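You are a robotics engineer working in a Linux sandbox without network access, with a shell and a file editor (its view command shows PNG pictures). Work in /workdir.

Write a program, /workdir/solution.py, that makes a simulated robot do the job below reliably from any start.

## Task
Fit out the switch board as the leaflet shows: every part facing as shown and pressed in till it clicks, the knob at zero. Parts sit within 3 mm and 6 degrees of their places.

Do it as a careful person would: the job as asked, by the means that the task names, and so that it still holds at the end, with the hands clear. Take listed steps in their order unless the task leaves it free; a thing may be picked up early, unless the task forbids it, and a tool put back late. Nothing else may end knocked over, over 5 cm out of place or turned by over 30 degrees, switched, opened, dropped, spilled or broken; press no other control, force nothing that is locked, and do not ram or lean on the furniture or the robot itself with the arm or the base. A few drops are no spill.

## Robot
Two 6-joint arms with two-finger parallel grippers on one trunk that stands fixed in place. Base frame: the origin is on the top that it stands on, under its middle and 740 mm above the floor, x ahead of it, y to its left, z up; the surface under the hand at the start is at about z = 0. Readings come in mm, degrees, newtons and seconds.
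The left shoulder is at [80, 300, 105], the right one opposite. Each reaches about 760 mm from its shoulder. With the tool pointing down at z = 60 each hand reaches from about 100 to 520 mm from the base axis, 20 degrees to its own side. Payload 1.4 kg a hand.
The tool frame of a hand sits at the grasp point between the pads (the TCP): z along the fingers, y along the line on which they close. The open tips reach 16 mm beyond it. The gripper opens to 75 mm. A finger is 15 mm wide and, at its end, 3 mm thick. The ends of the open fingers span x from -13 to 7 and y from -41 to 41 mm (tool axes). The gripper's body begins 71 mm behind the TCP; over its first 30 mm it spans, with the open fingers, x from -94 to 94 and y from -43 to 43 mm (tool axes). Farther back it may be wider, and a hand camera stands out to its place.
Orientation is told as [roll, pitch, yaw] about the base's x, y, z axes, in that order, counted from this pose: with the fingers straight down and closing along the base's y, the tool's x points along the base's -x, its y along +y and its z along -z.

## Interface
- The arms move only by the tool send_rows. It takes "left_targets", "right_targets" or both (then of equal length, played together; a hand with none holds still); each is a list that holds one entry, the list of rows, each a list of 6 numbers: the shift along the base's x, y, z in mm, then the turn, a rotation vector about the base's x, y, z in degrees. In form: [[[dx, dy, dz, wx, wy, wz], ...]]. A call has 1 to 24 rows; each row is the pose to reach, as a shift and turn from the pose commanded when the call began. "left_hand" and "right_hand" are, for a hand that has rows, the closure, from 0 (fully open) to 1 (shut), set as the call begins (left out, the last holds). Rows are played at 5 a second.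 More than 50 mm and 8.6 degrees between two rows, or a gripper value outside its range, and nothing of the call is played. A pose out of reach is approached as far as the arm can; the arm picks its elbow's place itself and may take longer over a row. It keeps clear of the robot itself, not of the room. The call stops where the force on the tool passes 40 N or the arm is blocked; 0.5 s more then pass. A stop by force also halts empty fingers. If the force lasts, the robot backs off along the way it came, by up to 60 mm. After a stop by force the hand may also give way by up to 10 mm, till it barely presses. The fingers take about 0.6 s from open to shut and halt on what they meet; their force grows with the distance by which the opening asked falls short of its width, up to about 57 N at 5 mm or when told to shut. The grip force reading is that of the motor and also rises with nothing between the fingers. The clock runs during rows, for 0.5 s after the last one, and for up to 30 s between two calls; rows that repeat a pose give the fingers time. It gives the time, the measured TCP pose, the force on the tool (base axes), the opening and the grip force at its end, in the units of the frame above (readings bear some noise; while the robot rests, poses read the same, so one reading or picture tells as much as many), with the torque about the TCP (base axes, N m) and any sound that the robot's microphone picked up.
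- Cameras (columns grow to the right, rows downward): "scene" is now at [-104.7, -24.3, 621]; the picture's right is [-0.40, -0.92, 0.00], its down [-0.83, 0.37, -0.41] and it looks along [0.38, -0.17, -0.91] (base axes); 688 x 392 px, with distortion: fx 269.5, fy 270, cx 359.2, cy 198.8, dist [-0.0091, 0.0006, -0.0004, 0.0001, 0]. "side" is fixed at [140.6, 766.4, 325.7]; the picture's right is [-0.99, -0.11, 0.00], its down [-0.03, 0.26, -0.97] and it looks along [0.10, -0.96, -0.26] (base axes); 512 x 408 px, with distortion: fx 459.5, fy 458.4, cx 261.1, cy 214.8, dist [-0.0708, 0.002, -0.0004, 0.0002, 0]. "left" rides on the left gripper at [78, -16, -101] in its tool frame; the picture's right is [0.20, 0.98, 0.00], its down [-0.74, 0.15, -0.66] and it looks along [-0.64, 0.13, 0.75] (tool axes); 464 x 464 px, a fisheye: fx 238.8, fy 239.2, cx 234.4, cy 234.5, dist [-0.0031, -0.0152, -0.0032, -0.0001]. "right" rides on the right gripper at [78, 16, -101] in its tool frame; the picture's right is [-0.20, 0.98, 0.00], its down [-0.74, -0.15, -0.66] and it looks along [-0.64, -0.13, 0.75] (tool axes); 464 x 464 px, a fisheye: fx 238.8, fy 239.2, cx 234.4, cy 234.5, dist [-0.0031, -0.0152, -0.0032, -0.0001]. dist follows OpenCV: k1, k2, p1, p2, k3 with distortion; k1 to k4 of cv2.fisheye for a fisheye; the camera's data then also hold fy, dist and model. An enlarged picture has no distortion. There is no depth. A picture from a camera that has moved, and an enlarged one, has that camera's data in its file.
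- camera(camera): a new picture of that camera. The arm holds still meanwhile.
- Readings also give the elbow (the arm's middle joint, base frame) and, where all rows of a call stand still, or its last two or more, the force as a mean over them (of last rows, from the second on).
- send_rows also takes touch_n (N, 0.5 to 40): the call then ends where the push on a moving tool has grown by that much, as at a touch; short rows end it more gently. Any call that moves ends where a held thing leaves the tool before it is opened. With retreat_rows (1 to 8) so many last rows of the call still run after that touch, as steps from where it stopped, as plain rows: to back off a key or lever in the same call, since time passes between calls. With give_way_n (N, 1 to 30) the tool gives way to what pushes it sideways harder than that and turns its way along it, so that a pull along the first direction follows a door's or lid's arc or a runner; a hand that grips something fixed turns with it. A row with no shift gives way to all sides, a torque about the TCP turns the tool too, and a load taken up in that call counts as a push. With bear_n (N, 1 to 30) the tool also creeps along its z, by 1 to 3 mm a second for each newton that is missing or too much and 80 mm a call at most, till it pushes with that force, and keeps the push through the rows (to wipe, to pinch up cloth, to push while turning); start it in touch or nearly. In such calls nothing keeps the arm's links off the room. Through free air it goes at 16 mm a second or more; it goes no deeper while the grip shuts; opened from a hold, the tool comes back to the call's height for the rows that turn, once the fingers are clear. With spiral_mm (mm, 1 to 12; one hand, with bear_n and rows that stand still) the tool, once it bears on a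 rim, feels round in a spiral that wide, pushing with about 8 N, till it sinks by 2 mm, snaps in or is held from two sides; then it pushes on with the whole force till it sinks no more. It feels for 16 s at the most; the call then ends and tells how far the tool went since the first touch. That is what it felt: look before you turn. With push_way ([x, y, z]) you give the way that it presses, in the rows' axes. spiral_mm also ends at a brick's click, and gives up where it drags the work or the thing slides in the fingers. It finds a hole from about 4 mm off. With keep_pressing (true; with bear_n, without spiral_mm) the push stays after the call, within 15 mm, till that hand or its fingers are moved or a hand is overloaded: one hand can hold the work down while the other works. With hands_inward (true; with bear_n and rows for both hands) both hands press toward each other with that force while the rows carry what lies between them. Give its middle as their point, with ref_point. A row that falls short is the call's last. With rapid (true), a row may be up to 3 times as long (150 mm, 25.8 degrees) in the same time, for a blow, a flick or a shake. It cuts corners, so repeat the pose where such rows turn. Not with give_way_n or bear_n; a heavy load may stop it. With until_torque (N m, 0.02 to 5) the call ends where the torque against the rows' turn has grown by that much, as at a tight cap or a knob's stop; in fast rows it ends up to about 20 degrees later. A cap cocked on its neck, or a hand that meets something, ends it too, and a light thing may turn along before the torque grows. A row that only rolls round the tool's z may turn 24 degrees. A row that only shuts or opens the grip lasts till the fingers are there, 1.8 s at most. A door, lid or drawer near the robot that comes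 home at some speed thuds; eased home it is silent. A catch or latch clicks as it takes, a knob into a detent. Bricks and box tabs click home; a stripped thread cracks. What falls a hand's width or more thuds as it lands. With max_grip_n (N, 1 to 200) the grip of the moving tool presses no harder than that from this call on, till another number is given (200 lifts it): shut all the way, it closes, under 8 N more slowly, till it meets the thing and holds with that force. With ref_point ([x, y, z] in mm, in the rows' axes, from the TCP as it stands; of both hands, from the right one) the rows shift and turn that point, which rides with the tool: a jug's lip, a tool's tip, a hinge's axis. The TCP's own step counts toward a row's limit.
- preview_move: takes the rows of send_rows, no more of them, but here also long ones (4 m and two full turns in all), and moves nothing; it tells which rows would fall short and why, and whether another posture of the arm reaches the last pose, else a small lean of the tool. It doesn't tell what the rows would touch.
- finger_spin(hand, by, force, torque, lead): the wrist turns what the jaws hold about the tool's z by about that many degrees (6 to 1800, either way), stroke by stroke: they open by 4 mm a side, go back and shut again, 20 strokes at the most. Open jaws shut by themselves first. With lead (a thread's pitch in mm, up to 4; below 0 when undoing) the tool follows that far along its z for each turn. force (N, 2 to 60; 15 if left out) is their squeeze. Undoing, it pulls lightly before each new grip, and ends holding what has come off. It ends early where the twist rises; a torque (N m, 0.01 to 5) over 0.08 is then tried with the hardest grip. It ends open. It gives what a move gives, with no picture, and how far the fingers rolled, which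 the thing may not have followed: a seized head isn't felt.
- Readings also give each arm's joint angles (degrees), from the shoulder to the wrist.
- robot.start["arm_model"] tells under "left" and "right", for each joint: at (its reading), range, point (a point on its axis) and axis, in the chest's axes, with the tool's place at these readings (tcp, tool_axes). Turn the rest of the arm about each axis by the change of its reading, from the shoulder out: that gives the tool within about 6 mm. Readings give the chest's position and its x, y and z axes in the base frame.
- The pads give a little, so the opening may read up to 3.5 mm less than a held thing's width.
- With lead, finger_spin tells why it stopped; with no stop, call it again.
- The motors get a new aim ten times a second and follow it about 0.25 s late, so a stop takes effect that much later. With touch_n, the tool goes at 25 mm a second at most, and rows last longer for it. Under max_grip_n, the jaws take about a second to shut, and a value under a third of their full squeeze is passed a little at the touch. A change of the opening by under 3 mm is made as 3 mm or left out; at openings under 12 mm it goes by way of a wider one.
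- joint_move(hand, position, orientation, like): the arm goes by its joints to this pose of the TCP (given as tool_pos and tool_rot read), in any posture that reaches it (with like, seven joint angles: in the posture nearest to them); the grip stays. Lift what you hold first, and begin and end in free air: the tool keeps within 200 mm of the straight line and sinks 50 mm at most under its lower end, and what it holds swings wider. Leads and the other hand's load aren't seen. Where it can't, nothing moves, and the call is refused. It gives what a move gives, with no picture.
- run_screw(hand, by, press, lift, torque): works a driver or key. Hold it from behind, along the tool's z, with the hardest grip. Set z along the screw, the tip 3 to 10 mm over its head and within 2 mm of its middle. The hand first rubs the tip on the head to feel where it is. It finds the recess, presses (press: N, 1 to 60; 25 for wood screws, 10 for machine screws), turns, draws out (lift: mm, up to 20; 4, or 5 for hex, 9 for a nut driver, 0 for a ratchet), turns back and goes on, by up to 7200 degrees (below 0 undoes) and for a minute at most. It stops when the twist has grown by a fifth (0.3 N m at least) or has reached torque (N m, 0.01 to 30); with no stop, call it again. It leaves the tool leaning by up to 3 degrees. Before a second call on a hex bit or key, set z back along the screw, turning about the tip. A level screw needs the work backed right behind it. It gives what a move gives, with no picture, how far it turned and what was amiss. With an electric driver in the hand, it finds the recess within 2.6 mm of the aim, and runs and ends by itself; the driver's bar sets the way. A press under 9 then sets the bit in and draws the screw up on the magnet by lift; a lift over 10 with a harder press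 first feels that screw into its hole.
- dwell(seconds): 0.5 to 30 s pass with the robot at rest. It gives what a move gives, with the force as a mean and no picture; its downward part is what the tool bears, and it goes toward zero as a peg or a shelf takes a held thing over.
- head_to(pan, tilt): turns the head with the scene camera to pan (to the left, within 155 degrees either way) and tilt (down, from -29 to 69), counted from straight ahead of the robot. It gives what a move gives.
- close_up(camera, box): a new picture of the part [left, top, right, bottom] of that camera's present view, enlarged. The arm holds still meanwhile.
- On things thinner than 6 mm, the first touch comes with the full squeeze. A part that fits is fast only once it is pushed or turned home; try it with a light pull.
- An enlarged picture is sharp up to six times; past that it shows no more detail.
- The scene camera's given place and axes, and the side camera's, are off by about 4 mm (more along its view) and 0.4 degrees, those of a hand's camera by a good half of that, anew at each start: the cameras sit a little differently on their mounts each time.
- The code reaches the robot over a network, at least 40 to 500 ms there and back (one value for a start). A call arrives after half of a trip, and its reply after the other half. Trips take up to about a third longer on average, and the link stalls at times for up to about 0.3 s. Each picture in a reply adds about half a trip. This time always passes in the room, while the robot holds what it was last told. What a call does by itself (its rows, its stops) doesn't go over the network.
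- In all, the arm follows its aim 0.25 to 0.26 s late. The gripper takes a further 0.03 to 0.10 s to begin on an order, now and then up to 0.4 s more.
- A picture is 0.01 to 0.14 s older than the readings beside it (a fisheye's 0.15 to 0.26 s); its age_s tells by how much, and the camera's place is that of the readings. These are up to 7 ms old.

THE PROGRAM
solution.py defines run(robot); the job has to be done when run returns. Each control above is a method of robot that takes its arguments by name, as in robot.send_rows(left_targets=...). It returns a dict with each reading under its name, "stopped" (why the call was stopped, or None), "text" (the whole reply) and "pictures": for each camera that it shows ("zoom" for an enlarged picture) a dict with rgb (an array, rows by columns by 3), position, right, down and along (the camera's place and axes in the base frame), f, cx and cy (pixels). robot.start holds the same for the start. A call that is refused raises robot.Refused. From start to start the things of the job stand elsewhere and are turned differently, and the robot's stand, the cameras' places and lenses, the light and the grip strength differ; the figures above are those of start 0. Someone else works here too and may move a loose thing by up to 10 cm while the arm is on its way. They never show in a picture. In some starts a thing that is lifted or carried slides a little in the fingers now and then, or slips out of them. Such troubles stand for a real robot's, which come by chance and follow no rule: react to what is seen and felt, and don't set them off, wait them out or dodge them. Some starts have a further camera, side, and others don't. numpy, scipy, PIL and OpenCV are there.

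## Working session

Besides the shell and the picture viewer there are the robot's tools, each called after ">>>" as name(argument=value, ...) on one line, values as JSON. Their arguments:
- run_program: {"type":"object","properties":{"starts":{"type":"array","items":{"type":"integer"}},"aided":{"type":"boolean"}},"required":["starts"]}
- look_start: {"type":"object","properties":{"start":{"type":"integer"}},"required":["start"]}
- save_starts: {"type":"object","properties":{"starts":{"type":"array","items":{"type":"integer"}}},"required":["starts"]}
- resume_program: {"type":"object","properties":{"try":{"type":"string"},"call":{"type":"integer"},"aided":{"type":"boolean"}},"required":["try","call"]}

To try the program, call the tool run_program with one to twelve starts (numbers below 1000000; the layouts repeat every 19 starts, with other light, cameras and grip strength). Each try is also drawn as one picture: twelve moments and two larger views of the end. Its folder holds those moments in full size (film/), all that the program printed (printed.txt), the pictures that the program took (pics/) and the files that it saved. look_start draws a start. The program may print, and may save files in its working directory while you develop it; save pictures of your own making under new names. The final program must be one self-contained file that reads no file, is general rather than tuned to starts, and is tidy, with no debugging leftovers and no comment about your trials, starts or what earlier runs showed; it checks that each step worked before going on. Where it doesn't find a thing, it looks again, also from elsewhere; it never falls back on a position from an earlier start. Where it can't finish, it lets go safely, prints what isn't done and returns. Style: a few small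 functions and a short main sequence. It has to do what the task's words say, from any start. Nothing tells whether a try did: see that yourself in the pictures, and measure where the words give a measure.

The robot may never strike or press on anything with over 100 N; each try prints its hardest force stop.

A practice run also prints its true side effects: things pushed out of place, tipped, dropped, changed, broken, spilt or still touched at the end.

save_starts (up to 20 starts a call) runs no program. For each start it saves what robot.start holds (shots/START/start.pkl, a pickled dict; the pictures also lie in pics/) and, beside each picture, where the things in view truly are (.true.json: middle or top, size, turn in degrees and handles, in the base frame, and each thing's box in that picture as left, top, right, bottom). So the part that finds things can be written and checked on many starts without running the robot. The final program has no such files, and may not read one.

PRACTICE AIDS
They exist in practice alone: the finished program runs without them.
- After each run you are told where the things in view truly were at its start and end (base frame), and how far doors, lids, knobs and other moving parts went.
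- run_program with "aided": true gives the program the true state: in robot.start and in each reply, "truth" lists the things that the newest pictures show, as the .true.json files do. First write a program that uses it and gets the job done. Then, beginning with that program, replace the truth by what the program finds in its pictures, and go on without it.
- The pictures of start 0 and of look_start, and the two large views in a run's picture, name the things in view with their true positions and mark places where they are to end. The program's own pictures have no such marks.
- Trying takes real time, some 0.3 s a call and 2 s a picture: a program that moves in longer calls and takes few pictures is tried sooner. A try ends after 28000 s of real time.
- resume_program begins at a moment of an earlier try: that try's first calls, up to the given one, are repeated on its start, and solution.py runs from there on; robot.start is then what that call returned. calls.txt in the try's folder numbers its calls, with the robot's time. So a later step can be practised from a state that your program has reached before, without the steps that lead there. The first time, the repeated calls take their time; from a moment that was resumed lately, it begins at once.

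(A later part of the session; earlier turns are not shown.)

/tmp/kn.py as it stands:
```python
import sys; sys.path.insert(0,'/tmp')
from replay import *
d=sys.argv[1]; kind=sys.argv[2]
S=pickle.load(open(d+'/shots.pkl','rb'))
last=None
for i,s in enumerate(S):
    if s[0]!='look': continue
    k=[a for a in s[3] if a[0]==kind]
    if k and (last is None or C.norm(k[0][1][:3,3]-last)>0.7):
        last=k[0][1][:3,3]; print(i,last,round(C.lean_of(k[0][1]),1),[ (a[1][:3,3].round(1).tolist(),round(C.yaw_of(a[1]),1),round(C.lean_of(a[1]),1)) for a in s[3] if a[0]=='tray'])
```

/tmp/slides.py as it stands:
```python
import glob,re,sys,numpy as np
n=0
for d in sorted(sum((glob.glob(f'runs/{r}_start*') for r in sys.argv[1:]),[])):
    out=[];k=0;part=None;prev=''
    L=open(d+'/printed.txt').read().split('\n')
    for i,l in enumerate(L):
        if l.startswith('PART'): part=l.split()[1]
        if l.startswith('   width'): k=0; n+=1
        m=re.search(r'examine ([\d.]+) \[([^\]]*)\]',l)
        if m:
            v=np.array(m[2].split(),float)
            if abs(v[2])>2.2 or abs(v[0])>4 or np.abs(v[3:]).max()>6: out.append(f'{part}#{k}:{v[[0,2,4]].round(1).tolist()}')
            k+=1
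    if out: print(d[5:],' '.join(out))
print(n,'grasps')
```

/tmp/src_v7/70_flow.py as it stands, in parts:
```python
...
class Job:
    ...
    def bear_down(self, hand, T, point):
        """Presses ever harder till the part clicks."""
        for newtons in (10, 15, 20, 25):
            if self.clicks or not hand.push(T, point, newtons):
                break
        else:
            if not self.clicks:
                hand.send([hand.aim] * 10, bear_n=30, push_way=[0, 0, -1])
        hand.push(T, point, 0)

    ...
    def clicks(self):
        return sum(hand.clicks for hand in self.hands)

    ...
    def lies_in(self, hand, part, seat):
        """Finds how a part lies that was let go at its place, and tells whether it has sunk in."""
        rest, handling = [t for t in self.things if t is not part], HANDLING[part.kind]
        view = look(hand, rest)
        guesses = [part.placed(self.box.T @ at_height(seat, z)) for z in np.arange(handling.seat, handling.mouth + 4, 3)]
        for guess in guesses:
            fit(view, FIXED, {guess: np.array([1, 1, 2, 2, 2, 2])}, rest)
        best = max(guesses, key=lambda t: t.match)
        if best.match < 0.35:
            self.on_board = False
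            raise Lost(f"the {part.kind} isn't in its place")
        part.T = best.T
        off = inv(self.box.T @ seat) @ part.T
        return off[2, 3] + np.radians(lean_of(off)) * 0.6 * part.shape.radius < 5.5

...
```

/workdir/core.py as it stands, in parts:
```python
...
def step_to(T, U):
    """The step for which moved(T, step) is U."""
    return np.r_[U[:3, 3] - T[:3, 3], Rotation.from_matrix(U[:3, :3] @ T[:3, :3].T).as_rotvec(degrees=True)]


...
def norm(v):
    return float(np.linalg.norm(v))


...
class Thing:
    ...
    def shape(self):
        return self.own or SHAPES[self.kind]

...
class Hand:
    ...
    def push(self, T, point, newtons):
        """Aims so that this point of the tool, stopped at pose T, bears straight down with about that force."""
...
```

```bash
cd /workdir && for s in 029_start304 029_start310 025_start250 025_start251; do echo == $s; awk '/PART cover/{f=1} /PART carrier/{f=0} f' runs/$s/printed.txt | grep -vE '#[0-9]+ (look|examine)|approach|align' | cut -c1-110 | head -22; done; echo; for d in runs/02[459]_start*; do awk '/PART cover/{f=1} /PART carrier/{f=0} f' $d/printed.txt | grep -E -B1 -m1 'lies (True|False)' >/dev/null; awk '/PART cover/{f=1} /PART carrier/{f=0} f' $d/printed.txt | grep -E 'insert|lies (True|False)' | awk '/lies/{print p2 " | " p1 " | " $0; exit} {p2=p1; p1=$0}' | sed 's/insert//g; s/(.box[^)]*)//g' | tr -s ' ' | sed "s/^/${d: -3}/"; done
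```

```text
== 029_start304
PART cover 0 0 t 871.4
  pick right 2 0 [ 299.18 -394.09   25.65] opening 39.5
   descend [-0.26  1.02 -0.36 -0.07  0.05  0.27] ('cover', 0.64, 429)
   width 20.8
   insert [ 0.02 -1.18 -1.79 -0.35 -0.26 -0.12] ('box', 0.8, 679)
   insert [ 0.38 -0.05 -0.64 -0.33  0.37  0.37] ('box', 0.78, 533)
   insert [-0.42 -0.96  0.07 -0.15 -0.08 -0.02] ('box', 0.8, 671)
   insert [ 0.38  1.    0.44 -1.31 -0.24  0.01] ('box', 0.78, 526)
   lies False [ 1.23 -0.46  5.93  2.12  2.4   0.75]
MISHAP 925.3 the cover lies on top of its place
the cover lies on top of its place
   lies False [ 0.03 -0.35  5.07  2.3   0.37  0.72]
  pick right 14 0 [ 308.6  -143.97   43.07] opening 39.5
   descend [ 0.17  1.26 -2.75  0.1   0.03  0.07] ('cover', 0.63, 429)
   descend [ 0.15  1.25 -2.71  0.13  0.09  0.1 ] ('cover', 0.63, 427)
   descend [ 0.27  1.02 -2.58  0.44  0.26  0.29] ('cover', 0.63, 427)
   descend [ 0.15  1.11 -2.58  0.47  0.3   0.35] ('cover', 0.63, 427)
   width 20.5
   insert [ 0.41  0.61 -0.8   0.33 -0.28  0.17] ('box', 0.79, 611)
   insert [ 0.71  0.52 -0.02 -0.78 -0.07  0.03] ('box', 0.76, 518)
   insert [ 0.07 -0.14 -0.61  0.28 -0.17  0.05] ('box', 0.8, 610)
   insert [ 1.05  0.59 -1.05 -0.   -0.06  0.09] ('box', 0.76, 510)
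== 029_start310
PART cover 0 0 t 965.6
  pick right 2 0 [ 322.47 -385.72   24.24] opening 39.5
   descend [-0.63 -0.91  0.46  0.02 -0.06 -0.25] ('cover', 0.88, 431)
   width 20.7
   insert [ 0.14 -0.4  -0.17 -0.28 -0.2  -0.01] ('box', 0.75, 604)
   insert [ 0.2   0.86  0.81 -1.47 -0.3   0.09] ('box', 0.75, 487)
   lies False [ 1.44  0.47  2.68 -0.31  2.19  0.06]
MISHAP 1008.5 the cover lies on top of its place
the cover lies on top of its place
   lies False [ 1.31  0.72  2.74 -0.29  2.19  0.07]
  pick right 14 0 [ 370.14 -115.5    40.72] opening 39.5
   descend [-0.09  0.08 -6.27  0.08  0.15  0.01] ('cover', 0.69, 382)
   descend [-0.13  0.05 -6.1   0.    0.29  0.03] ('cover', 0.69, 382)
   descend [-0.1   0.18 -6.13  0.02  0.33 -0.03] ('cover', 0.7, 382)
   descend [-0.19  0.06 -5.93 -0.09  0.52 -0.06] ('cover', 0.7, 373)
MISHAP 1031.9 the fingers missed the cover
the fingers missed the cover
   lies True [-0.19  0.83  1.51 -0.35 -0.57  0.03]
  press
   push 10 True [ 0.33  1.38 -0.8 ] [-0.5  0.9 12.8]
   push 15 True [ 0.03  1.16 -0.39] [-0.6  0.4 17.8]
   >> 1047.3 heard: snap
== 025_start250
PART cover 0 0 t 900.4
  pick right 14 0 [ 337.42 -270.93   23.88] opening 39.5
   descend [ 0.34  1.04  0.8   0.11 -0.04  0.39] ('cover', 0.85, 458)
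   width 20.5
   insert [ 1.44  0.22  2.47 -0.13 -0.1   0.1 ] ('box', 0.79, 479)
   insert [ 0.31 -0.84 -1.57 -0.06  0.22 -0.26] ('box', 0.8, 560)
   insert [ 1.76  0.52 -1.02 -0.04  0.2  -0.09] ('box', 0.79, 473)
   insert [ 0.44  0.47  2.47  0.25 -0.16 -0.09] ('box', 0.8, 519)
   insert [ 0.54  0.36 -1.12  0.08 -0.13 -0.07] ('box', 0.78, 482)
   insert [-0.31 -0.29  1.18  0.11 -0.02  0.04] ('box', 0.81, 555)
   insert [ 0.27  0.3   0.74 -1.23  0.01 -0.09] ('box', 0.78, 510)
   lies False [-0.5  -0.28  5.38  2.8   0.05  0.02]
MISHAP 1009.1 the cover lies on top of its place
the cover lies on top of its place
   lies False [-0.35 -1.72  4.63  2.35 -0.57 -0.57]
  pick right 14 0 [348.93   2.8   42.62] opening 39.5
   descend [ 2.28 -0.17 -1.87 -0.04  0.15 -0.1 ] ('cover', 0.65, 392)
MISHAP 1046.2 the fingers missed the cover
the fingers missed the cover
   lies True [-0.52  1.56  1.51 -0.14 -0.06 -0.24]
  press
   push 10 True [-0.71  1.06  1.08] [-1.7 -2.1 12.1]
== 025_start251
PART cover 0 0 t 652.2
  pick right 14 0 [ 302.3  -238.54   24.86] opening 39.5
   descend [-0.76  0.14  0.42  0.1   0.08  0.3 ] ('cover', 0.89, 447)
   width 20.7
   insert [-0.45  0.91 -0.88  0.1  -0.1   0.17] ('box', 0.8, 575)
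   insert [ 1.41 -0.93 -1.06 -0.02 -0.1  -0.16] ('box', 0.77, 485)
   insert [-0.94 -0.24 -1.87  0.06 -0.04  0.15] ('box', 0.81, 582)
   insert [-1.   -0.09 -0.95 -0.26  0.29  0.25] ('box', 0.79, 472)
   insert [-0.68  0.45 -1.5  -0.04  0.29  0.28] ('box', 0.8, 581)
   insert [-1.55 -0.68 -1.78  0.12  0.09  0.21] ('box', 0.79, 479)
   insert [-0.86  0.02 -0.87  0.05 -0.05 -0.08] ('box', 0.8, 570)
   insert [-1.03 -0.1  -1.3  -0.3   0.22 -0.02] ('box', 0.79, 475)
   insert [-0.53  0.85 -0.61  0.12  0.34  0.09] ('box', 0.8, 574)
   insert [-1.11 -1.02 -1.7   0.    0.19  0.19] ('box', 0.8, 475)
   insert [ 0.76 -1.02 -1.37  0.12  0.15  0.01] ('box', 0.8, 538)
   insert [-0.97 -0.66 -1.39 -0.65  0.05 -0.13] ('box', 0.79, 481)
   insert [ 0.08 -0.43 -0.36 -0.07 -0.31  0.19] ('box', 0.8, 572)
   insert [-0.99  0.07 -1.2  -0.31  0.5   0.26] ('box', 0.8, 474)
   lies False [ 0.91  0.36  8.49  0.01 -0.22 -0.04]
MISHAP 758.8 the cover lies on top of its place
the cover lies on top of its place
   lies False [ 0.76 -0.59  9.21 -0.34 -0.1  -0.33]

228 [-0.58 -0.47 0.05 0.12 -0.33 -0.14] | [-0.46 -0.11 1.89 0.04 -0.51 0.28] | lies False [ 1. 0.81 6.18 -0.38 -2.7 -0.08]
229 [-0.26 0.37 -2.45 0.06 0.57 0.07] | [-0.47 -0.87 0.3 -0.3 -0.38 0.06] | lies True [ 1.32 0.62 2.14 -0.16 1.54 -0.16]
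233 [-0.1 0.76 0.27 0.17 -0.18 0.05] | [-0.12 -0.34 0.79 -1.5 -0.37 -0.25] | lies True [ 1.19 0.94 2.15 -0.09 1.58 0.15]
234 [-0.08 0.35 -0.28 0.25 -0.13 -0.13] | [-0.22 0.6 0.57 -1.42 -0.25 -0.07] | lies True [ 1.24 0.24 2.33 -0.07 1.94 -0.08]
236 [-0.26 0.45 -0.66 -0.08 -0.04 -0.03] | [-0.17 0.41 0.04 -0.77 -0.35 -0.22] | lies True [ 1.12 0.92 2.42 -0.16 1.62 0.24]
238 [-0.56 0.22 -0.94 -0.03 0.49 -0.01] | [0.57 0.39 1.57 0.32 0.03 0.14] | lies True [ 0.77 0.14 1.94 -0.12 0.6 -0.19]
240 [-0.25 -0.62 -0.63 -0.1 0.02 -0.03] | [ 0.76 0.01 0.78 -1.48 0.25 -0.08] | lies True [ 1.16 0.43 2.05 0.34 1.63 -0.27]
241 [-0.65 -0.56 -1.08 -0.04 0. -0.06] | [-0.32 0.21 1.74 0.29 -0.68 0.03] | lies True [ 1.25 0.38 2.41 0.37 1.42 -0.07]
243 [-0.58 -0.18 -0.79 -0.16 0.08 0.03] | [-0.86 -0.34 -1.18 -0.13 0.02 0.04] | lies True [ 1.24 0.92 2.14 -0.1 1.64 -0.04]
245 [-0.7 1.12 -0.78 0.12 0.19 0.21] | [-0.35 -0.76 0.18 -0.41 0.11 0.13] | lies True [ 1.21 0.88 2.2 -0. 1.63 -0.22]
246 [ 0.04 0.5 0.54 0.2 -0.14 -0.12] | [ 0.52 0.7 0.65 -1.69 -0.22 0.15] | lies True [-0.67 0.16 1.29 0.35 -0.74 -0.41]
249 [-0.8 -0.2 -0.32 -0.41 0.22 0. ] | [-0.18 0.94 -0.01 -0.19 0.2 -0.05] | lies True [ 1.1 0.24 1.39 -0.79 0.53 -0.06]
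250 [-0.31 -0.29 1.18 0.11 -0.02 0.04] | [ 0.27 0.3 0.74 -1.23 0.01 -0.09] | lies False [-0.5 -0.28 5.38 2.8 0.05 0.02]
251 [ 0.08 -0.43 -0.36 -0.07 -0.31 0.19] | [-0.99 0.07 -1.2 -0.31 0.5 0.26] | lies False [ 0.91 0.36 8.49 0.01 -0.22 -0.04]
254 [-0.23 -0.76 -1.21 -0.07 0.11 0.27] | [ 0.2 -0.4 1.87 0.04 0.15 0.2 ] | lies True [ 1.13 1.25 2.18 -0.18 1.69 -0.11]
256 [-0.17 1.09 -0.19 0.09 0.1 0.28] | [ 0.28 -0.01 0.86 -0.42 -0.16 0.4 ] | lies True [ 1.24 0.59 2.06 -0.05 1.52 -0.09]
257 [ 0.44 0.4 -0.22 -0.32 0.08 0.02] | [0.88 0.43 1.44 0.33 0.39 0.35] | lies True [ 0.75 -0.17 1.4 -0.6 -0.07 -0.53]
258 [-0.91 -0.43 -2.34 -0.09 0.08 0.12] | [-0.44 -0.02 0.64 -0.12 0.14 0.05] | lies True [ 1.18 0.82 2.07 -0.15 1.29 -0.03]
261 [-0.08 0.66 0.25 0.18 -0.32 -0.27] | [-0.2 0.58 0.63 -1.15 -0.32 0.18] | lies True [ 1.28 0.9 2.34 -0.23 1.95 -0.02]
263 [-0.14 -1.46 -1.19 -0.24 0.02 -0.06] | [ 0.27 -0.65 1.98 -0.15 -0.18 -0.06] | lies True [ 1.14 0.84 2.28 -0.11 1.92 0.03]
265 [ 0.43 0.35 0.25 0.39 -0.17 -0.22] | [-0.2 0.25 1.31 0.58 -0.17 -0.17] | lies True [ 1.16 0.72 2.18 -0.06 1.48 -0.05]
268 [ 0.16 1. -0.13 0.16 0.07 -0.06] | [ 0.07 0.88 2.53 0.21 0.08 -0.03] | lies True [ 2.32 -1.23 1.56 -0.73 0.45 0.05]
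287 [-1.3 0.46 -1.41 -0.13 0.4 0.19] | [-0.26 1.44 0.22 0.12 0.61 -0.03] | lies True [ 0.49 0.58 1.7 -0.48 0.27 -0.01]
256 [ 0.66 0.63 -0.59 0.11 0.05 -0. ] | [-0.07 -0.2 0.68 -0.16 0.03 -0.01] | lies True [ 1.07 0.4 2. 0.16 1.22 -0.08]
258 [-0.21 0.18 -1.02 -0.3 -0.18 0.1 ] | [ 0.49 -0.97 1.36 -0.67 0.29 -0.11] | lies True [-0.43 0.72 1.37 -0.14 -1.03 0.35]
276 [-0.81 -0.62 0.64 0.16 -0.16 0.11] | [-0.16 -0.52 -0.1 1.15 0.8 -0.01] | lies True [ 1.04 0.17 1.93 -0.22 0.93 -0.06]
304 [-0.42 -0.96 0.07 -0.15 -0.08 -0.02] | [ 0.38 1. 0.44 -1.31 -0.24 0.01] | lies False [ 1.23 -0.46 5.93 2.12 2.4 0.75]
306 [-0.67 -0.46 -0.39 -0.06 -0.36 -0.09] | [-0.78 -0.61 0.36 0.33 0.42 -0.12] | lies True [ 2.56 -1.37 1.57 -0.79 0.5 0.11]
307 [-0.56 0.82 -2.71 0.04 0.48 -0.18] | [ 0.52 -0.99 2.28 -0.38 -0.34 -0.19] | lies True [-0.32 1.29 1.65 -0.28 -0.38 0.05]
310 [ 0.14 -0.4 -0.17 -0.28 -0.2 -0.01] | [ 0.2 0.86 0.81 -1.47 -0.3 0.09] | lies False [ 1.44 0.47 2.68 -0.31 2.19 0.06]
311 [-0.27 -0.98 -1.75 -0.04 0.19 0.03] | [-0.26 -0.8 1.27 0.15 -0.17 0.14] | lies True [ 1.17 0.98 2.03 -0.12 1.39 -0.36]
314 [-0.3 -0.41 -0.54 -0.1 0.44 -0.01] | [ 0.44 -0.43 2.2 -0.04 0.51 -0.07] | lies True [ 0.39 0.01 1.93 -0.15 -0.02 -0.02]
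317 [-0.3 0.11 -0.41 0.16 0.32 -0.01] | [-0.69 -0.6 0.15 0.15 -0.14 0.02] | lies True [ 0.29 0.17 1.78 -0.3 0.13 0.74]
321 [-0.99 0.03 -1.84 0.16 0.1 -0.19] | [-0.01 0.75 0.55 -0.71 0.3 -0.15] | lies True [ 0.54 0.77 1.98 -0.21 1.42 -0.17]
322 [-0.45 0.67 -0.84 0.09 0.15 -0.36] | [-0.74 0.86 0.69 0.02 -1.2 -0.06] | lies True [-0.6 0.39 1.27 0.26 -1.18 0.31]
```

```bash
cd /workdir && for s in 311 317 321; do echo "== $s: $(grep -E 'PART|snap|push [12]|relax' runs/029_start$s/printed.txt | sed 's/PART \([a-z][a-z]\).*/|\1:/; s/.*push \([0-9]*\).*/\1/; s/.*snap.*/SNAP/; s/.*relax.*/B30/' | tr -d ' ' | tr '\n' ' ' | sed 's/10 15 20 25/..25/g; s/10 15 20/..20/g')"; done; awk '/PART socket/{f=1} /PART regul/{f=0} f' runs/029_start317/printed.txt | awk '/lies/{f=1} f' | cut -c1-120; python3 /tmp/kn.py runs/029_start317 box | cut -c1-40 | tr '\n' ';'
```

```text
== 311: |sw: 10 15 SNAP 20 |sw: 10 15 SNAP 20 |sw: 10 15 SNAP 20 |sw: 10 15 SNAP 20 |sw: ..25 SNAP B30 |so: 10 15 SNAP 20 |re: 10 15 SNAP 20 |ge: ..20 SNAP 25 |pi: 10 15 SNAP 20 |fu: 10 SNAP 15 |co: ..20 SNAP 25 |ca: 10 15 SNAP 20 |kn: 10 SNAP 15 |la: 10 SNAP 15 
== 317: |sw: ..25 SNAP B30 |sw: 10 15 SNAP 20 |sw: 10 15 SNAP 20 |sw: 10 15 SNAP 20 |sw: 10 15 SNAP 20 |so: ..25 B30 10 SNAP 15 |re: 10 15 SNAP 20 |ge: 10 15 SNAP 20 |pi: 10 15 SNAP 20 |fu: 10 SNAP 15 |co: 10 15 SNAP 20 |ca: 10 SNAP 15 |kn: ..25 SNAP B30 |la: 10 15 SNAP 20 
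== 321: |sw: ..20 SNAP 25 |sw: 10 15 SNAP 20 |sw: 10 15 SNAP 20 |sw: 10 15 SNAP 20 |sw: 10 15 SNAP 20 |so: 10 SNAP 15 |re: B30 10 SNAP 15 |ge: 10 15 SNAP 20 |pi: 10 15 SNAP 20 |fu: ..20 SNAP 25 |co: 10 15 SNAP 20 |ca: ..25 SNAP B30 |kn: 10 15 SNAP 20 |la: 10 SNAP 15 
   lies True [-0.26 -1.18  3.16 -0.42 -0.03  0.08]
  press
    #148 look 0.77 [-0.38 -0.36  0.85  0.11  0.21  0.19]
   align [-0.84 -1.19 -1.59 -0.1  -0.09 -0.37] ('box', 0.77, 1071)
   push 10 True [6.68 0.62 0.24] [ 0.1  0.2 11.3]
   push 15 True [22.78  1.8   2.46] [-0.2  1.1 16.6]
   push 20 True [30.13  7.56 10.78] [ 0.4  1.2 17.5]
   push 25 True [32.07  8.17 12.04] [ 2.3  2.  20.2]
   relax [ 3.6  1.9 31.5]
   clicks 0 right 14 [-0.1  0.6 -0.9]
MISHAP 666.2 the socket doesn't click
the socket doesn't click
  press
    #149 look 0.77 [-7.9   0.7   0.59 -0.02  0.07 -1.22]
   align [ 6.93  0.54 -0.51  0.1  -0.14  0.22] ('box', 0.77, 1069)
    #150 look 0.77 [-0.45  0.14 -0.01  0.05  0.13 -0.12]
   align [ 1.27  0.79 -0.9  -0.11  0.19  0.06] ('box', 0.77, 1078)
   push 10 True [3.35 1.15 0.45] [-0.9 -1.  12.3]
   >> 678.5 heard: snap
   push 15 True [4.27 0.43 1.98] [ 2.8  0.2 17.9]
   clicks 1 right 14 [-0.6 -1.1  1.7]
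0 [ 338.8 -115.6    0.1] 0.1 [([362.9, -;1 [ 339.7 -115.1   -0. ] 0.0 [([361.8, -;2 [ 338.6 -114.2   -0.2] 0.1 [([365.5, -;7 [ 338.5 -113.5    0.1] 0.1 [([365.6, -;11 [ 338.7 -114.2    0. ] 0.0 [([365.6, ;16 [ 339.3 -112.1    0. ] 0.0 [([364.2, ;17 [ 339.3 -113.6   -0.2] 0.1 [([364.2, ;18 [ 338.2 -114.5   -0. ] 0.0 [([364.1, ;20 [ 338.6 -113.8   -0. ] 0.0 [([364.1, ;22 [ 339.6 -113.3    0. ] 0.1 [([362.3, ;28 [ 339.  -114.2    0. ] 0.0 [([362.3, ;32 [ 339.6 -113.9   -0. ] 0.0 [([362.3, ;38 [ 340.2 -113.3   -0. ] 0.0 [([362.3, ;50 [ 338.3 -114.3    0.1] 0.0 [([362.6, ;54 [ 339.  -113.5    0.1] 0.1 [([362.3, ;63 [ 339.8 -113.9   -0. ] 0.0 [([362.2, ;73 [ 338.7 -113.3   -0.1] 0.0 [([362.2, ;75 [ 335.  -122.2   -0.1] 0.1 [([361.3, ;77 [ 335.1 -123.4    0. ] 0.1 [([360.8, ;81 [ 333.4 -122.8    0. ] 0.1 [([360.2, ;86 [ 333.4 -124.     0. ] 0.2 [([360.5, ;87 [ 333.  -124.5    0.1] 0.1 [([360.5, ;90 [ 333.9 -122.6   -0. ] 0.1 [([360.3, ;92 [ 334.2 -121.9    0. ] 0.1 [([360.3, ;99 [ 334.8 -122.7   -0.1] 0.0 [([360.4, ;100 [ 334.2 -121.7   -0.1] 0.0 [([360.4,;110 [ 333.9 -122.9    0. ] 0.1 [([361.0,;112 [ 333.1 -123.7    0. ] 0.1 [([361.0,;114 [ 334.9 -122.8    0.1] 0.1 [([361.1,;123 [ 337.4 -122.8   -0.1] 0.2 [([361.0,;124 [ 336.1 -121.6   -0.1] 0.1 [([361.0,;129 [ 335.4 -121.7    0.1] 0.1 [([360.6,;147 [ 335.4 -120.8    0.1] 0.1 [([360.3,;149 [ 336.2 -121.     0.1] 0.1 [([360.3,;155 [ 338.2 -121.2   -0. ] 0.0 [([360.3,;168 [ 341.8 -119.8    0. ] 0.0 [([360.7,;174 [ 342.2 -120.6   -0.1] 0.0 [([360.0,;178 [ 342.3 -121.7   -0. ] 0.0 [([359.8,;187 [ 342.4 -120.7    0. ] 0.0 [([360.2,;189 [ 342.1 -121.6   -0. ] 0.1 [([360.2,;209 [ 342.1 -122.6    0. ] 0.0 [([361.2,;236 [ 343.  -121.4    0. ] 0.0 [([360.9,;237 [ 342.8 -120.1    0. ] 0.0 [([361.1,;238 [ 343.1 -119.     0. ] 0.0 [([361.1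,;239 [ 344.6 -121.4    0.3] 0.0 [([360.2,;240 [ 344.1 -120.7    0. ] 0.1 [([360.3,;243 [ 344.3 -121.5    0.1] 0.2 [([360.1,;255 [ 344.8 -121.     0.1] 0.1 [([359.8,;258 [ 344.8 -119.6    0.1] 0.1 [([360.5,;259 [ 344.8 -118.3    0.1] 0.1 [([360.9,;261 [ 344.7 -117.5    0. ] 0.0 [([361.0,;263 [ 344.1 -117.2   -0. ] 0.1 [([361.4,;279 [ 343.8 -117.9    0.1] 0.1 [([361.6,;281 [ 344.  -119.1   -0. ] 0.0 [([361.5,;286 [ 344.  -119.8   -0. ] 0.0 [([361.4,;290 [ 343.8 -119.    -0. ] 0.0 [([361.4,;296 [ 343.9 -120.    -0. ] 0.0 [([361.4,;
```

```bash
cd /workdir && cat > /tmp/pu.py <<'E'
import re,glob,sys,numpy as np,collections
D=collections.defaultdict(list); Ls=collections.defaultdict(list)
for d in sorted(sum((glob.glob(f'/workdir/runs/{r}_start*') for r in sys.argv[1:]),[])):
    part=None; seq=[]
    for l in open(d+'/printed.txt'):
        if l.startswith('PART'): part=l.split()[1]
        m=re.match(r'\s+push (\d+) \w+ \[(.*?)\]',l)
        if m: e=np.array(m[2].split(),float); seq.append((int(m[1]),e[:2].round(0).tolist())); D[int(m[1])].append(np.hypot(*e[:2]))
        if l.startswith('   clicks'):
            if seq and max(np.hypot(*s[1]) for s in seq)>9: print(d[-12:],part,seq,l.split('[')[0].strip())
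            seq=[]
        m=re.match(r'\s+lies (\w+) \[(.*?)\]',l)
        if m and part!='cover':
            e=np.array(m[2].split(),float); Ls[m[1]].append(e[2]+np.radians(np.hypot(e[3],e[4]))*0.6*25)
for k,v in sorted(D.items()): print(k,len(v),np.percentile(v,[50,90,99,100]).round(1))
for k,v in Ls.items(): print(k,len(v),np.sort(v)[-8:].round(1),np.sort(v)[:3].round(1))
E
python3 /tmp/pu.py 017 018 019 024 025 029
```

```text
017_start105 socket [(10, [2.0, 0.0]), (15, [11.0, 0.0]), (20, [16.0, -0.0])] clicks 1 right 14
019_start218 fuse [(10, [4.0, -1.0]), (15, [7.0, -2.0]), (20, [9.0, -3.0])] clicks 1 left 14
029_start256 carrier [(4, [2.0, -0.0]), (10, [4.0, -3.0]), (15, [6.0, -3.0]), (20, [8.0, -4.0]), (25, [9.0, -5.0])] clicks 0 left 14
029_start317 socket [(10, [7.0, 1.0]), (15, [23.0, 2.0]), (20, [30.0, 8.0]), (25, [32.0, 8.0])] clicks 0 right 14
4 12 [1.  1.8 2.6 2.7]
10 962 [2.1 3.7 4.8 6.7]
15 954 [ 2.9  4.5  5.9 22.9]
20 755 [ 3.6  5.4  7.1 31.1]
25 102 [ 5.7  7.4  9.8 33.1]
True 584 [4.6 4.6 4.7 4.7 4.8 4.8 4.9 4.9] [1.1 1.2 1.2]
```

```bash
cd /workdir && grep -l "slipped out" runs/*/printed.txt | while read f; do echo "$f: $(grep -m1 -B3 'MISHAP.*slipped out' $f | cut -c1-130 | tr '\n' '|')"; done; python3 /tmp/slides.py 029 2>/dev/null | tail -15
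```

```text
runs/017_start107/printed.txt:    width 43.7|   >> 635.5 stopped in row 6 (right hand): the held thing left the tool; the commanded pose is now the measured one|   relax [ 0.1 -0.2 -0.5]|MISHAP 636.5 the regulator slipped out of the fingers|
runs/018_start196/printed.txt:    width 43.5|   >> 648.3 stopped in row 7 (left hand): the held thing left the tool; the commanded pose is now the measured one|   relax [ 0.4 -0.1  0.7]|MISHAP 649.1 the regulator slipped out of the fingers|
runs/025_start257/printed.txt:    width 41.4|   >> 1112.3 stopped in row 7 (right hand): the held thing left the tool; the commanded pose is now the measured one|   relax [ 0.5 -0.1 -0.3]|MISHAP 1113.1 the lamp slipped out of the fingers|
runs/029_start306/printed.txt:    width 43.6|   >> 491.7 stopped in row 7 (right hand): the held thing left the tool; the commanded pose is now the measured one|   relax [0.1 0.  0. ]|MISHAP 492.5 the socket slipped out of the fingers|
runs/029_start321/printed.txt:    width 43.4|   >> 812.9 stopped in row 7 (right hand): the held thing left the tool; the commanded pose is now the measured one|   relax [-0.7 -1.2  0.3]|MISHAP 813.8 the regulator slipped out of the fingers|
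029_start256 geyser#0:[1.0, -2.7, 0.4]
029_start304 geyser#0:[-0.8, -3.2, -0.2] cover#0:[9.6, -1.2, -0.2]
029_start311 knob#0:[-0.2, -2.8, 1.0]
029_start314 switch#0:[-1.1, -2.3, -0.4]
029_start321 pilot#4:[1.1, -2.5, -0.7] fuse#0:[-0.1, 3.6, -1.2]
205 grasps
```

```bash
cd /workdir && python3 - <<'E'
def sub(p,a,b):
    s=open(p).read(); assert s.count(a)==1,(p,a,s.count(a)); open(p,'w').write(s.replace(a,b))
p='src/70_flow.py'
sub(p,'''        """Presses ever harder till the part clicks."""''','''        """Presses ever harder till the part clicks, or the fingers slide off."""''')
sub(p,"if self.clicks or not hand.push(T, point, newtons):","if self.clicks or not hand.push(T, point, newtons) or norm(step_to(hand.T, T)[:2]) > 12:")
sub(p,"0.6 * part.shape.radius < 5.5","0.6 * part.shape.radius < 7")
E
./build.sh exp/trace.py && python3 -c "import solution" && rm -rf /tmp/src_v8 && cp -r src /tmp/src_v8; python3 -c "print([(s,s%19) for s in (324,325,327,328,329,331,333,335,336,338,339,340)])"
```

```text
[(324, 1), (325, 2), (327, 4), (328, 5), (329, 6), (331, 8), (333, 10), (335, 12), (336, 13), (338, 15), (339, 16), (340, 17)]
```

>>> run_program(starts=[324,325,327,328,329,331,333,335,337,338,339,340])

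```text
start 324: the program ran to its end; ended at 884 s after 652 calls; force stops 0; side effects: none; picture: runs/030_start324/film.png
truly, at the start (base frame, mm): surface box middle [340.0, -20.0, 19.0], turned -90.0 degrees; switch module middle [440.0, 333.0, 23.0], turned -90.0 degrees; switch module middle [440.0, 289.0, 23.0], turned -90.0 degrees; switch module middle [440.0, 245.0, 23.0], turned -90.0 degrees; switch module middle [440.0, 201.0, 23.0], turned -90.0 degrees; switch module middle [440.0, 157.0, 23.0], turned -90.0 degrees; fan regulator module middle [360.0, 201.0, 26.0], turned -90.0 degrees; socket module middle [360.0, 325.0, 21.0], turned -90.0 degrees; fuse module middle [280.0, 291.0, 21.0], turned -90.0 degrees; pilot lamp module middle [280.0, 335.0, 22.0], turned -90.0 degrees; geyser switch module middle [360.0, 263.0, 23.0], turned -90.0 degrees; cover plate middle [363.0, -264.0, 28.0], turned -90.0 degrees; regulator knob middle [481.0, -265.0, 13.0], turned -90.0 degrees; fuse carrier middle [280.0, 245.0, 21.0], turned -90.0 degrees; night lamp middle [280.0, 175.0, 32.0], turned -90.0 degrees; cover plate tray middle [383.0, -264.0, 12.0], turned -90.0 degrees
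truly, at the end (base frame, mm): surface box middle [340.0, -20.0, 19.0], turned -90.0 degrees; switch module middle [306.0, -76.0, 33.0], turned -90.0 degrees; switch module middle [374.0, -31.0, 33.0], turned -90.0 degrees; switch module middle [374.0, -8.0, 33.0], turned -90.0 degrees; switch module middle [374.0, 14.0, 33.0], turned -90.0 degrees; switch module middle [374.0, 37.0, 33.0], turned -90.0 degrees; fan regulator module middle [374.0, -65.0, 36.0], turned -90.0 degrees; socket module middle [306.0, -42.0, 31.0], turned -91.0 degrees; fuse module middle [306.0, 37.0, 31.0], turned -90.0 degrees; pilot lamp module middle [306.0, 14.0, 32.0], turned -90.0 degrees; geyser switch module middle [306.0, -8.0, 33.0], turned -90.0 degrees; cover plate middle [340.0, -20.0, 42.0], turned -90.0 degrees; regulator knob middle [374.0, -65.0, 56.0], turned -90.0 degrees; fuse carrier middle [306.0, 37.0, 48.0], turned -90.0 degrees; night lamp middle [306.0, -42.0, 58.0], turned -90.0 degrees; cover plate tray middle [383.0, -264.0, 12.0], turned -91.0 degrees
                                                                                                                                                                                                                                                                                                                                                                                                                                                                                                                                                                                                                                                                                                                                                                                                                                                                                                                                                                                                                                                                                                                                                                                                                                                                                                                                                                       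                                                                                                                                                                                                                                                                                                                                                                                                                                                                                                                                                                                                                                                                                                                                                                                                                                                                                                                                                                                                                                                                                                                                                                                                                           .

start 325: the program ran to its end; ended at 1184 s after 837 calls; force stops 0; side effects: none; picture: runs/030_start325/film.png
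truly, at the start (base frame, mm): surface box middle [385.0, -76.0, 19.0], turned -49.0 degrees; switch module middle [182.0, 228.0, 23.0], turned -45.0 degrees; switch module middle [213.0, 197.0, 23.0], turned -45.0 degrees; switch module middle [244.0, 166.0, 23.0], turned -45.0 degrees; switch module middle [275.0, 135.0, 23.0], turned -45.0 degrees; switch module middle [306.0, 104.0, 23.0], turned -45.0 degrees; fan regulator module middle [218.0, 78.0, 26.0], turned -45.0 degrees; socket module middle [131.0, 166.0, 21.0], turned -45.0 degrees; fuse module middle [98.0, 86.0, 21.0], turned -45.0 degrees; pilot lamp module middle [67.0, 117.0, 22.0], turned -45.0 degrees; geyser switch module middle [175.0, 122.0, 23.0], turned -45.0 degrees; cover plate middle [568.0, -304.0, 28.0], turned -39.0 degrees; regulator knob middle [643.0, -213.0, 13.0], turned -39.0 degrees; fuse carrier middle [131.0, 53.0, 21.0], turned -45.0 degrees; night lamp middle [180.0, 4.0, 32.0], turned -45.0 degrees; cover plate tray middle [580.0, -289.0, 12.0], turned -39.0 degrees
truly, at the end (base frame, mm): surface box middle [385.0, -73.0, 19.0], turned -49.0 degrees; switch module middle [396.0, -138.0, 33.0], turned -49.0 degrees; switch module middle [418.0, -60.0, 33.0], turned -49.0 degrees; switch module middle [404.0, -43.0, 33.0], turned -49.0 degrees; switch module middle [389.0, -26.0, 33.0], turned -49.0 degrees; switch module middle [374.0, -9.0, 33.0], turned -49.0 degrees; fan regulator module middle [440.0, -86.0, 36.0], turned -49.0 degrees; socket module middle [374.0, -113.0, 31.0], turned -49.0 degrees; fuse module middle [323.0, -53.0, 31.0], turned -49.0 degrees; pilot lamp module middle [337.0, -70.0, 32.0], turned -49.0 degrees; geyser switch module middle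 [352.0, -87.0, 33.0], turned -49.0 degrees; cover plate middle [385.0, -73.0, 42.0], turned -50.0 degrees; regulator knob middle [440.0, -86.0, 56.0], turned -49.0 degrees; fuse carrier middle [323.0, -53.0, 48.0], turned -51.0 degrees; night lamp middle [374.0, -113.0, 58.0], turned -49.0 degrees; module tray middle [187.0, 110.0, 11.0], turned -45.0 degrees
                                                                                                                                                                                                                                                                                                                                                                                                                                                                                                                                                                                                                                                                                                                                                                                                                                                                                                                                                                                                                                                                                                                                                                                                                                                                                                                                                                                                                                                                                                                                                                                                                                                                                                                                                                                                                                                                                                                                                                                                                                                                                                                     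                                                                                                                                                                                                                                                                                                                                                                                                                                                                             .

start 327: the program ran to its end; ended at 945 s after 587 calls; force stops 0; side effects: none; picture: runs/030_start327/film.png
truly, at the start (base frame, mm): surface box middle [290.0, 30.0, 19.0], turned -90.0 degrees; switch module middle [390.0, 383.0, 23.0], turned -90.0 degrees; switch module middle [390.0, 339.0, 23.0], turned -90.0 degrees; switch module middle [390.0, 295.0, 23.0], turned -90.0 degrees; switch module middle [390.0, 251.0, 23.0], turned -90.0 degrees; switch module middle [390.0, 207.0, 23.0], turned -90.0 degrees; fan regulator module middle [310.0, 251.0, 26.0], turned -90.0 degrees; socket module middle [310.0, 375.0, 21.0], turned -90.0 degrees; fuse module middle [230.0, 341.0, 21.0], turned -90.0 degrees; pilot lamp module middle [230.0, 385.0, 22.0], turned -90.0 degrees; geyser switch module middle [310.0, 313.0, 23.0], turned -90.0 degrees; cover plate middle [302.0, -239.0, 28.0], turned -97.0 degrees; regulator knob middle [419.0, -254.0, 13.0], turned -97.0 degrees; fuse carrier middle [230.0, 295.0, 21.0], turned -90.0 degrees; night lamp middle [230.0, 225.0, 32.0], turned -90.0 degrees; module tray middle [310.0, 295.0, 11.0], turned -90.0 degrees
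truly, at the end (base frame, mm): surface box middle [290.0, 30.0, 19.0], turned -90.0 degrees; switch module middle [256.0, -27.0, 33.0], turned -90.0 degrees; switch module middle [324.0, 18.0, 33.0], turned -90.0 degrees; switch module middle [324.0, 41.0, 33.0], turned -90.0 degrees; switch module middle [323.0, 63.0, 33.0], turned -90.0 degrees; switch module middle [323.0, 86.0, 33.0], turned -90.0 degrees; fan regulator module middle [324.0, -15.0, 36.0], turned -90.0 degrees; socket module middle [256.0, 7.0, 31.0], turned -89.0 degrees; fuse module middle [255.0, 86.0, 31.0], turned -90.0 degrees; pilot lamp module middle [255.0, 63.0, 32.0], turned -90.0 degrees; geyser switch module middle [256.0, 41.0, 33.0], turned -90.0 degrees; cover plate middle [290.0, 30.0, 42.0], turned -90.0 degrees; regulator knob middle [324.0, -15.0, 56.0], turned -89.0 degrees; fuse carrier middle [255.0, 86.0, 48.0], turned -90.0 degrees; night lamp middle [256.0, 7.0, 58.0], turned -90.0 degrees; module tray middle [309.0, 294.0, 11.0], turned -90.0 degrees
                                                                                                                                                                                                                                                                                                                                                                                                                                                                                                                                                                                                                                                                                                                                                                                                                                                                                                                                                                                                                                                                                                                                                                                                                                                                                                                                                                                    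                                                                                                                                                                                                                                                                                                                                                                                                                                                                                                                                                                                                                                                                                                                                                                                                                                                                                                                                                                                                                                                                                                                                                                                                              .

start 328: the program ran to its end; ended at 1145 s after 778 calls; force stops 0; side effects: none; picture: runs/030_start328/film.png
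truly, at the start (base frame, mm): surface box middle [311.0, -135.0, 19.0], turned -91.0 degrees; switch module middle [390.0, 233.0, 23.0], turned -90.0 degrees; switch module middle [390.0, 189.0, 23.0], turned -90.0 degrees; switch module middle [390.0, 145.0, 23.0], turned -90.0 degrees; switch module middle [390.0, 101.0, 23.0], turned -90.0 degrees; switch module middle [390.0, 57.0, 23.0], turned -90.0 degrees; fan regulator module middle [310.0, 101.0, 26.0], turned -90.0 degrees; socket module middle [310.0, 225.0, 21.0], turned -90.0 degrees; fuse module middle [230.0, 191.0, 21.0], turned -90.0 degrees; pilot lamp module middle [230.0, 235.0, 22.0], turned -90.0 degrees; geyser switch module middle [310.0, 163.0, 23.0], turned -90.0 degrees; cover plate middle [278.0, -397.0, 28.0], turned -100.0 degrees; regulator knob middle [395.0, -418.0, 13.0], turned -100.0 degrees; fuse carrier middle [230.0, 145.0, 21.0], turned -90.0 degrees; night lamp middle [230.0, 75.0, 32.0], turned -90.0 degrees; cover plate tray middle [298.0, -401.0, 12.0], turned -100.0 degrees
truly, at the end (base frame, mm): surface box middle [311.0, -134.0, 19.0], turned -91.0 degrees; switch module middle [276.0, -190.0, 33.0], turned -91.0 degrees; switch module middle [345.0, -146.0, 33.0], turned -91.0 degrees; switch module middle [345.0, -124.0, 33.0], turned -91.0 degrees; switch module middle [346.0, -101.0, 33.0], turned -91.0 degrees; switch module middle [346.0, -79.0, 33.0], turned -91.0 degrees; fan regulator module middle [344.0, -180.0, 36.0], turned -92.0 degrees; socket module middle [276.0, -156.0, 31.0], turned -91.0 degrees; fuse module middle [278.0, -77.0, 31.0], turned -91.0 degrees; pilot lamp module middle [278.0, -100.0, 32.0], turned -91.0 degrees; geyser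 switch module middle [277.0, -122.0, 33.0], turned -91.0 degrees; cover plate middle [311.0, -134.0, 42.0], turned -91.0 degrees; regulator knob middle [344.0, -180.0, 56.0], turned -91.0 degrees; fuse carrier middle [278.0, -77.0, 48.0], turned -97.0 degrees; night lamp middle [276.0, -156.0, 58.0], turned -92.0 degrees; cover plate tray middle [298.0, -401.0, 12.0], turned -100.0 degrees
                                                                                                                                                                                                                                                                                                                                                                                                                                                                                                                                                                                                                                                                                                                                                                                                                                                                                                                                                                                                                                                                                                                                                                                                                                                                                                                                                                                                                                                                                                                                                                                                                                                                                                                                                                                                                                                                                                                                                                                                                                                                                      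                                                                                                                                                                                                                                                                                                                                                                                                                                                                                                            .

start 329: the program ran to its end; ended at 1185 s after 835 calls; force stops 0; side effects: none; picture: runs/030_start329/film.png
truly, at the start (base frame, mm): surface box middle [374.0, -118.0, 19.0], turned -89.0 degrees; switch module middle [445.0, 235.0, 23.0], turned -90.0 degrees; switch module middle [445.0, 191.0, 23.0], turned -90.0 degrees; switch module middle [445.0, 147.0, 23.0], turned -90.0 degrees; switch module middle [445.0, 103.0, 23.0], turned -90.0 degrees; switch module middle [445.0, 59.0, 23.0], turned -90.0 degrees; fan regulator module middle [365.0, 103.0, 26.0], turned -90.0 degrees; socket module middle [365.0, 227.0, 21.0], turned -90.0 degrees; fuse module middle [285.0, 193.0, 21.0], turned -90.0 degrees; pilot lamp module middle [285.0, 237.0, 22.0], turned -90.0 degrees; geyser switch module middle [365.0, 165.0, 23.0], turned -90.0 degrees; cover plate middle [325.0, -388.0, 28.0], turned -85.0 degrees; regulator knob middle [443.0, -378.0, 13.0], turned -85.0 degrees; fuse carrier middle [285.0, 147.0, 21.0], turned -90.0 degrees; night lamp middle [285.0, 77.0, 32.0], turned -90.0 degrees; cover plate tray middle [345.0, -386.0, 12.0], turned -85.0 degrees
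truly, at the end (base frame, mm): surface box middle [374.0, -118.0, 19.0], turned -89.0 degrees; switch module middle [342.0, -175.0, 33.0], turned -89.0 degrees; switch module middle [409.0, -128.0, 33.0], turned -89.0 degrees; switch module middle [408.0, -106.0, 33.0], turned -89.0 degrees; switch module middle [408.0, -83.0, 33.0], turned -89.0 degrees; switch module middle [407.0, -61.0, 33.0], turned -89.0 degrees; fan regulator module middle [410.0, -162.0, 36.0], turned -88.0 degrees; socket module middle [341.0, -141.0, 31.0], turned -89.0 degrees; fuse module middle [339.0, -63.0, 31.0], turned -89.0 degrees; pilot lamp module middle [340.0, -85.0, 32.0], turned -89.0 degrees; geyser switch module middle [340.0, -108.0, 33.0], turned -89.0 degrees; cover plate middle [374.0, -118.0, 42.0], turned -89.0 degrees; regulator knob middle [410.0, -162.0, 56.0], turned -88.0 degrees; fuse carrier middle [339.0, -63.0, 48.0], turned -89.0 degrees; night lamp middle [341.0, -141.0, 58.0], turned -89.0 degrees; cover plate tray middle [345.0, -386.0, 12.0], turned -85.0 degrees
                                                                                                                                                                                                                                                                                                                                                                                                                                                                                                                                                                                                                                                                                                                                                                                                                                                                                                                                                                                                                                                                                                                                                                                                                                                                                                                                                      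                                                                                                                                                                                                                                                                                                                                                                                                                                                                                                                                                                                                                                                                                                                                                                                                                                                                                                                                                                                                                                                                                                                                                                                                                                            .

start 331: the program ran to its end; ended at 876 s after 572 calls; force stops 0; side effects: none; picture: runs/030_start331/film.png
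truly, at the start (base frame, mm): surface box middle [396.0, 26.0, 19.0], turned -93.0 degrees; switch module middle [440.0, 383.0, 23.0], turned -90.0 degrees; switch module middle [440.0, 339.0, 23.0], turned -90.0 degrees; switch module middle [440.0, 295.0, 23.0], turned -90.0 degrees; switch module middle [440.0, 251.0, 23.0], turned -90.0 degrees; switch module middle [440.0, 207.0, 23.0], turned -90.0 degrees; fan regulator module middle [360.0, 251.0, 26.0], turned -90.0 degrees; socket module middle [360.0, 375.0, 21.0], turned -90.0 degrees; fuse module middle [280.0, 341.0, 21.0], turned -90.0 degrees; pilot lamp module middle [280.0, 385.0, 22.0], turned -90.0 degrees; geyser switch module middle [360.0, 313.0, 23.0], turned -90.0 degrees; cover plate middle [335.0, -249.0, 28.0], turned -106.0 degrees; regulator knob middle [449.0, -281.0, 13.0], turned -106.0 degrees; fuse carrier middle [280.0, 295.0, 21.0], turned -90.0 degrees; night lamp middle [280.0, 225.0, 32.0], turned -90.0 degrees; module tray middle [360.0, 295.0, 11.0], turned -90.0 degrees
truly, at the end (base frame, mm): surface box middle [395.0, 25.0, 19.0], turned -94.0 degrees; switch module middle [357.0, -29.0, 33.0], turned -94.0 degrees; switch module middle [428.0, 12.0, 33.0], turned -94.0 degrees; switch module middle [429.0, 34.0, 33.0], turned -94.0 degrees; switch module middle [431.0, 57.0, 33.0], turned -94.0 degrees; switch module middle [432.0, 79.0, 33.0], turned -94.0 degrees; fan regulator module middle [426.0, -22.0, 36.0], turned -94.0 degrees; socket module middle [359.0, 5.0, 31.0], turned -94.0 degrees; fuse module middle [364.0, 83.0, 31.0], turned -94.0 degrees; pilot lamp module middle [363.0, 61.0, 32.0], turned -94.0 degrees; geyser switch module middle [362.0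, 38.0, 33.0], turned -94.0 degrees; cover plate middle [395.0, 25.0, 42.0], turned -93.0 degrees; regulator knob middle [426.0, -22.0, 56.0], turned -94.0 degrees; fuse carrier middle [364.0, 83.0, 48.0], turned -93.0 degrees; night lamp middle [359.0, 5.0, 58.0], turned -93.0 degrees; module tray middle [360.0, 295.0, 11.0], turned -90.0 degrees
                                                                                                                                                                                                                                                                                                                                                                                                                                                                                                                                                                                                                                                                                                                                                                                                                                                                                                                                                                                                                                                                                                                                                                                                                                                                                                                                                                                                                                                                                                                                                                                                                                                                                                                                                                                                                                                                                                                                                                                                                                                                                                                                  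                                                                                                                                                                                                                                                                                                                                                                                                                                                                .

start 333: the program ran to its end; ended at 2577 s after 587 calls; force stops 0; side effects: none; picture: runs/030_start333/film.png
truly, at the start (base frame, mm): surface box middle [319.0, -191.0, 19.0], turned -92.0 degrees; switch module middle [390.0, 183.0, 23.0], turned -90.0 degrees; switch module middle [390.0, 139.0, 23.0], turned -90.0 degrees; switch module middle [390.0, 95.0, 23.0], turned -90.0 degrees; switch module middle [390.0, 51.0, 23.0], turned -90.0 degrees; switch module middle [390.0, 7.0, 23.0], turned -90.0 degrees; fan regulator module middle [310.0, 51.0, 26.0], turned -90.0 degrees; socket module middle [310.0, 175.0, 21.0], turned -90.0 degrees; fuse module middle [230.0, 141.0, 21.0], turned -90.0 degrees; pilot lamp module middle [230.0, 185.0, 22.0], turned -90.0 degrees; geyser switch module middle [310.0, 113.0, 23.0], turned -90.0 degrees; cover plate middle [288.0, -486.0, 28.0], turned -84.0 degrees; regulator knob middle [406.0, -472.0, 13.0], turned -84.0 degrees; fuse carrier middle [230.0, 95.0, 21.0], turned -90.0 degrees; night lamp middle [230.0, 25.0, 32.0], turned -90.0 degrees; switch board leaflet middle [581.0, -178.0, 133.0], turned -88.0 degrees
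truly, at the end (base frame, mm): surface box middle [319.0, -191.0, 19.0], turned -92.0 degrees; switch module middle [283.0, -246.0, 33.0], turned -92.0 degrees; switch module middle [353.0, -204.0, 33.0], turned -92.0 degrees; switch module middle [353.0, -181.0, 33.0], turned -92.0 degrees; switch module middle [354.0, -159.0, 33.0], turned -92.0 degrees; switch module middle [355.0, -136.0, 33.0], turned -92.0 degrees; fan regulator module middle [311.0, 51.0, 26.0], turned -90.0 degrees; socket module middle [277.0, -1.0, 29.0], turned -35.0 degrees; fuse module middle [230.0, 141.0, 21.0], turned -90.0 degrees; pilot lamp module middle [230.0, 185.0, 22.0], turned -90.0 degrees; geyser switch module middle [310.0, 113.0, 23.0], turned -90.0 degrees; cover plate middle [288.0, -486.0, 28.0], turned -84.0 degrees; regulator knob middle [406.0, -472.0, 13.0], turned -84.0 degrees; fuse carrier middle [230.0, 95.0, 21.0], turned -90.0 degrees; night lamp middle [229.0, 24.0, 32.0], turned -93.0 degrees; cover plate tray middle [308.0, -483.0, 12.0], turned -84.0 degrees
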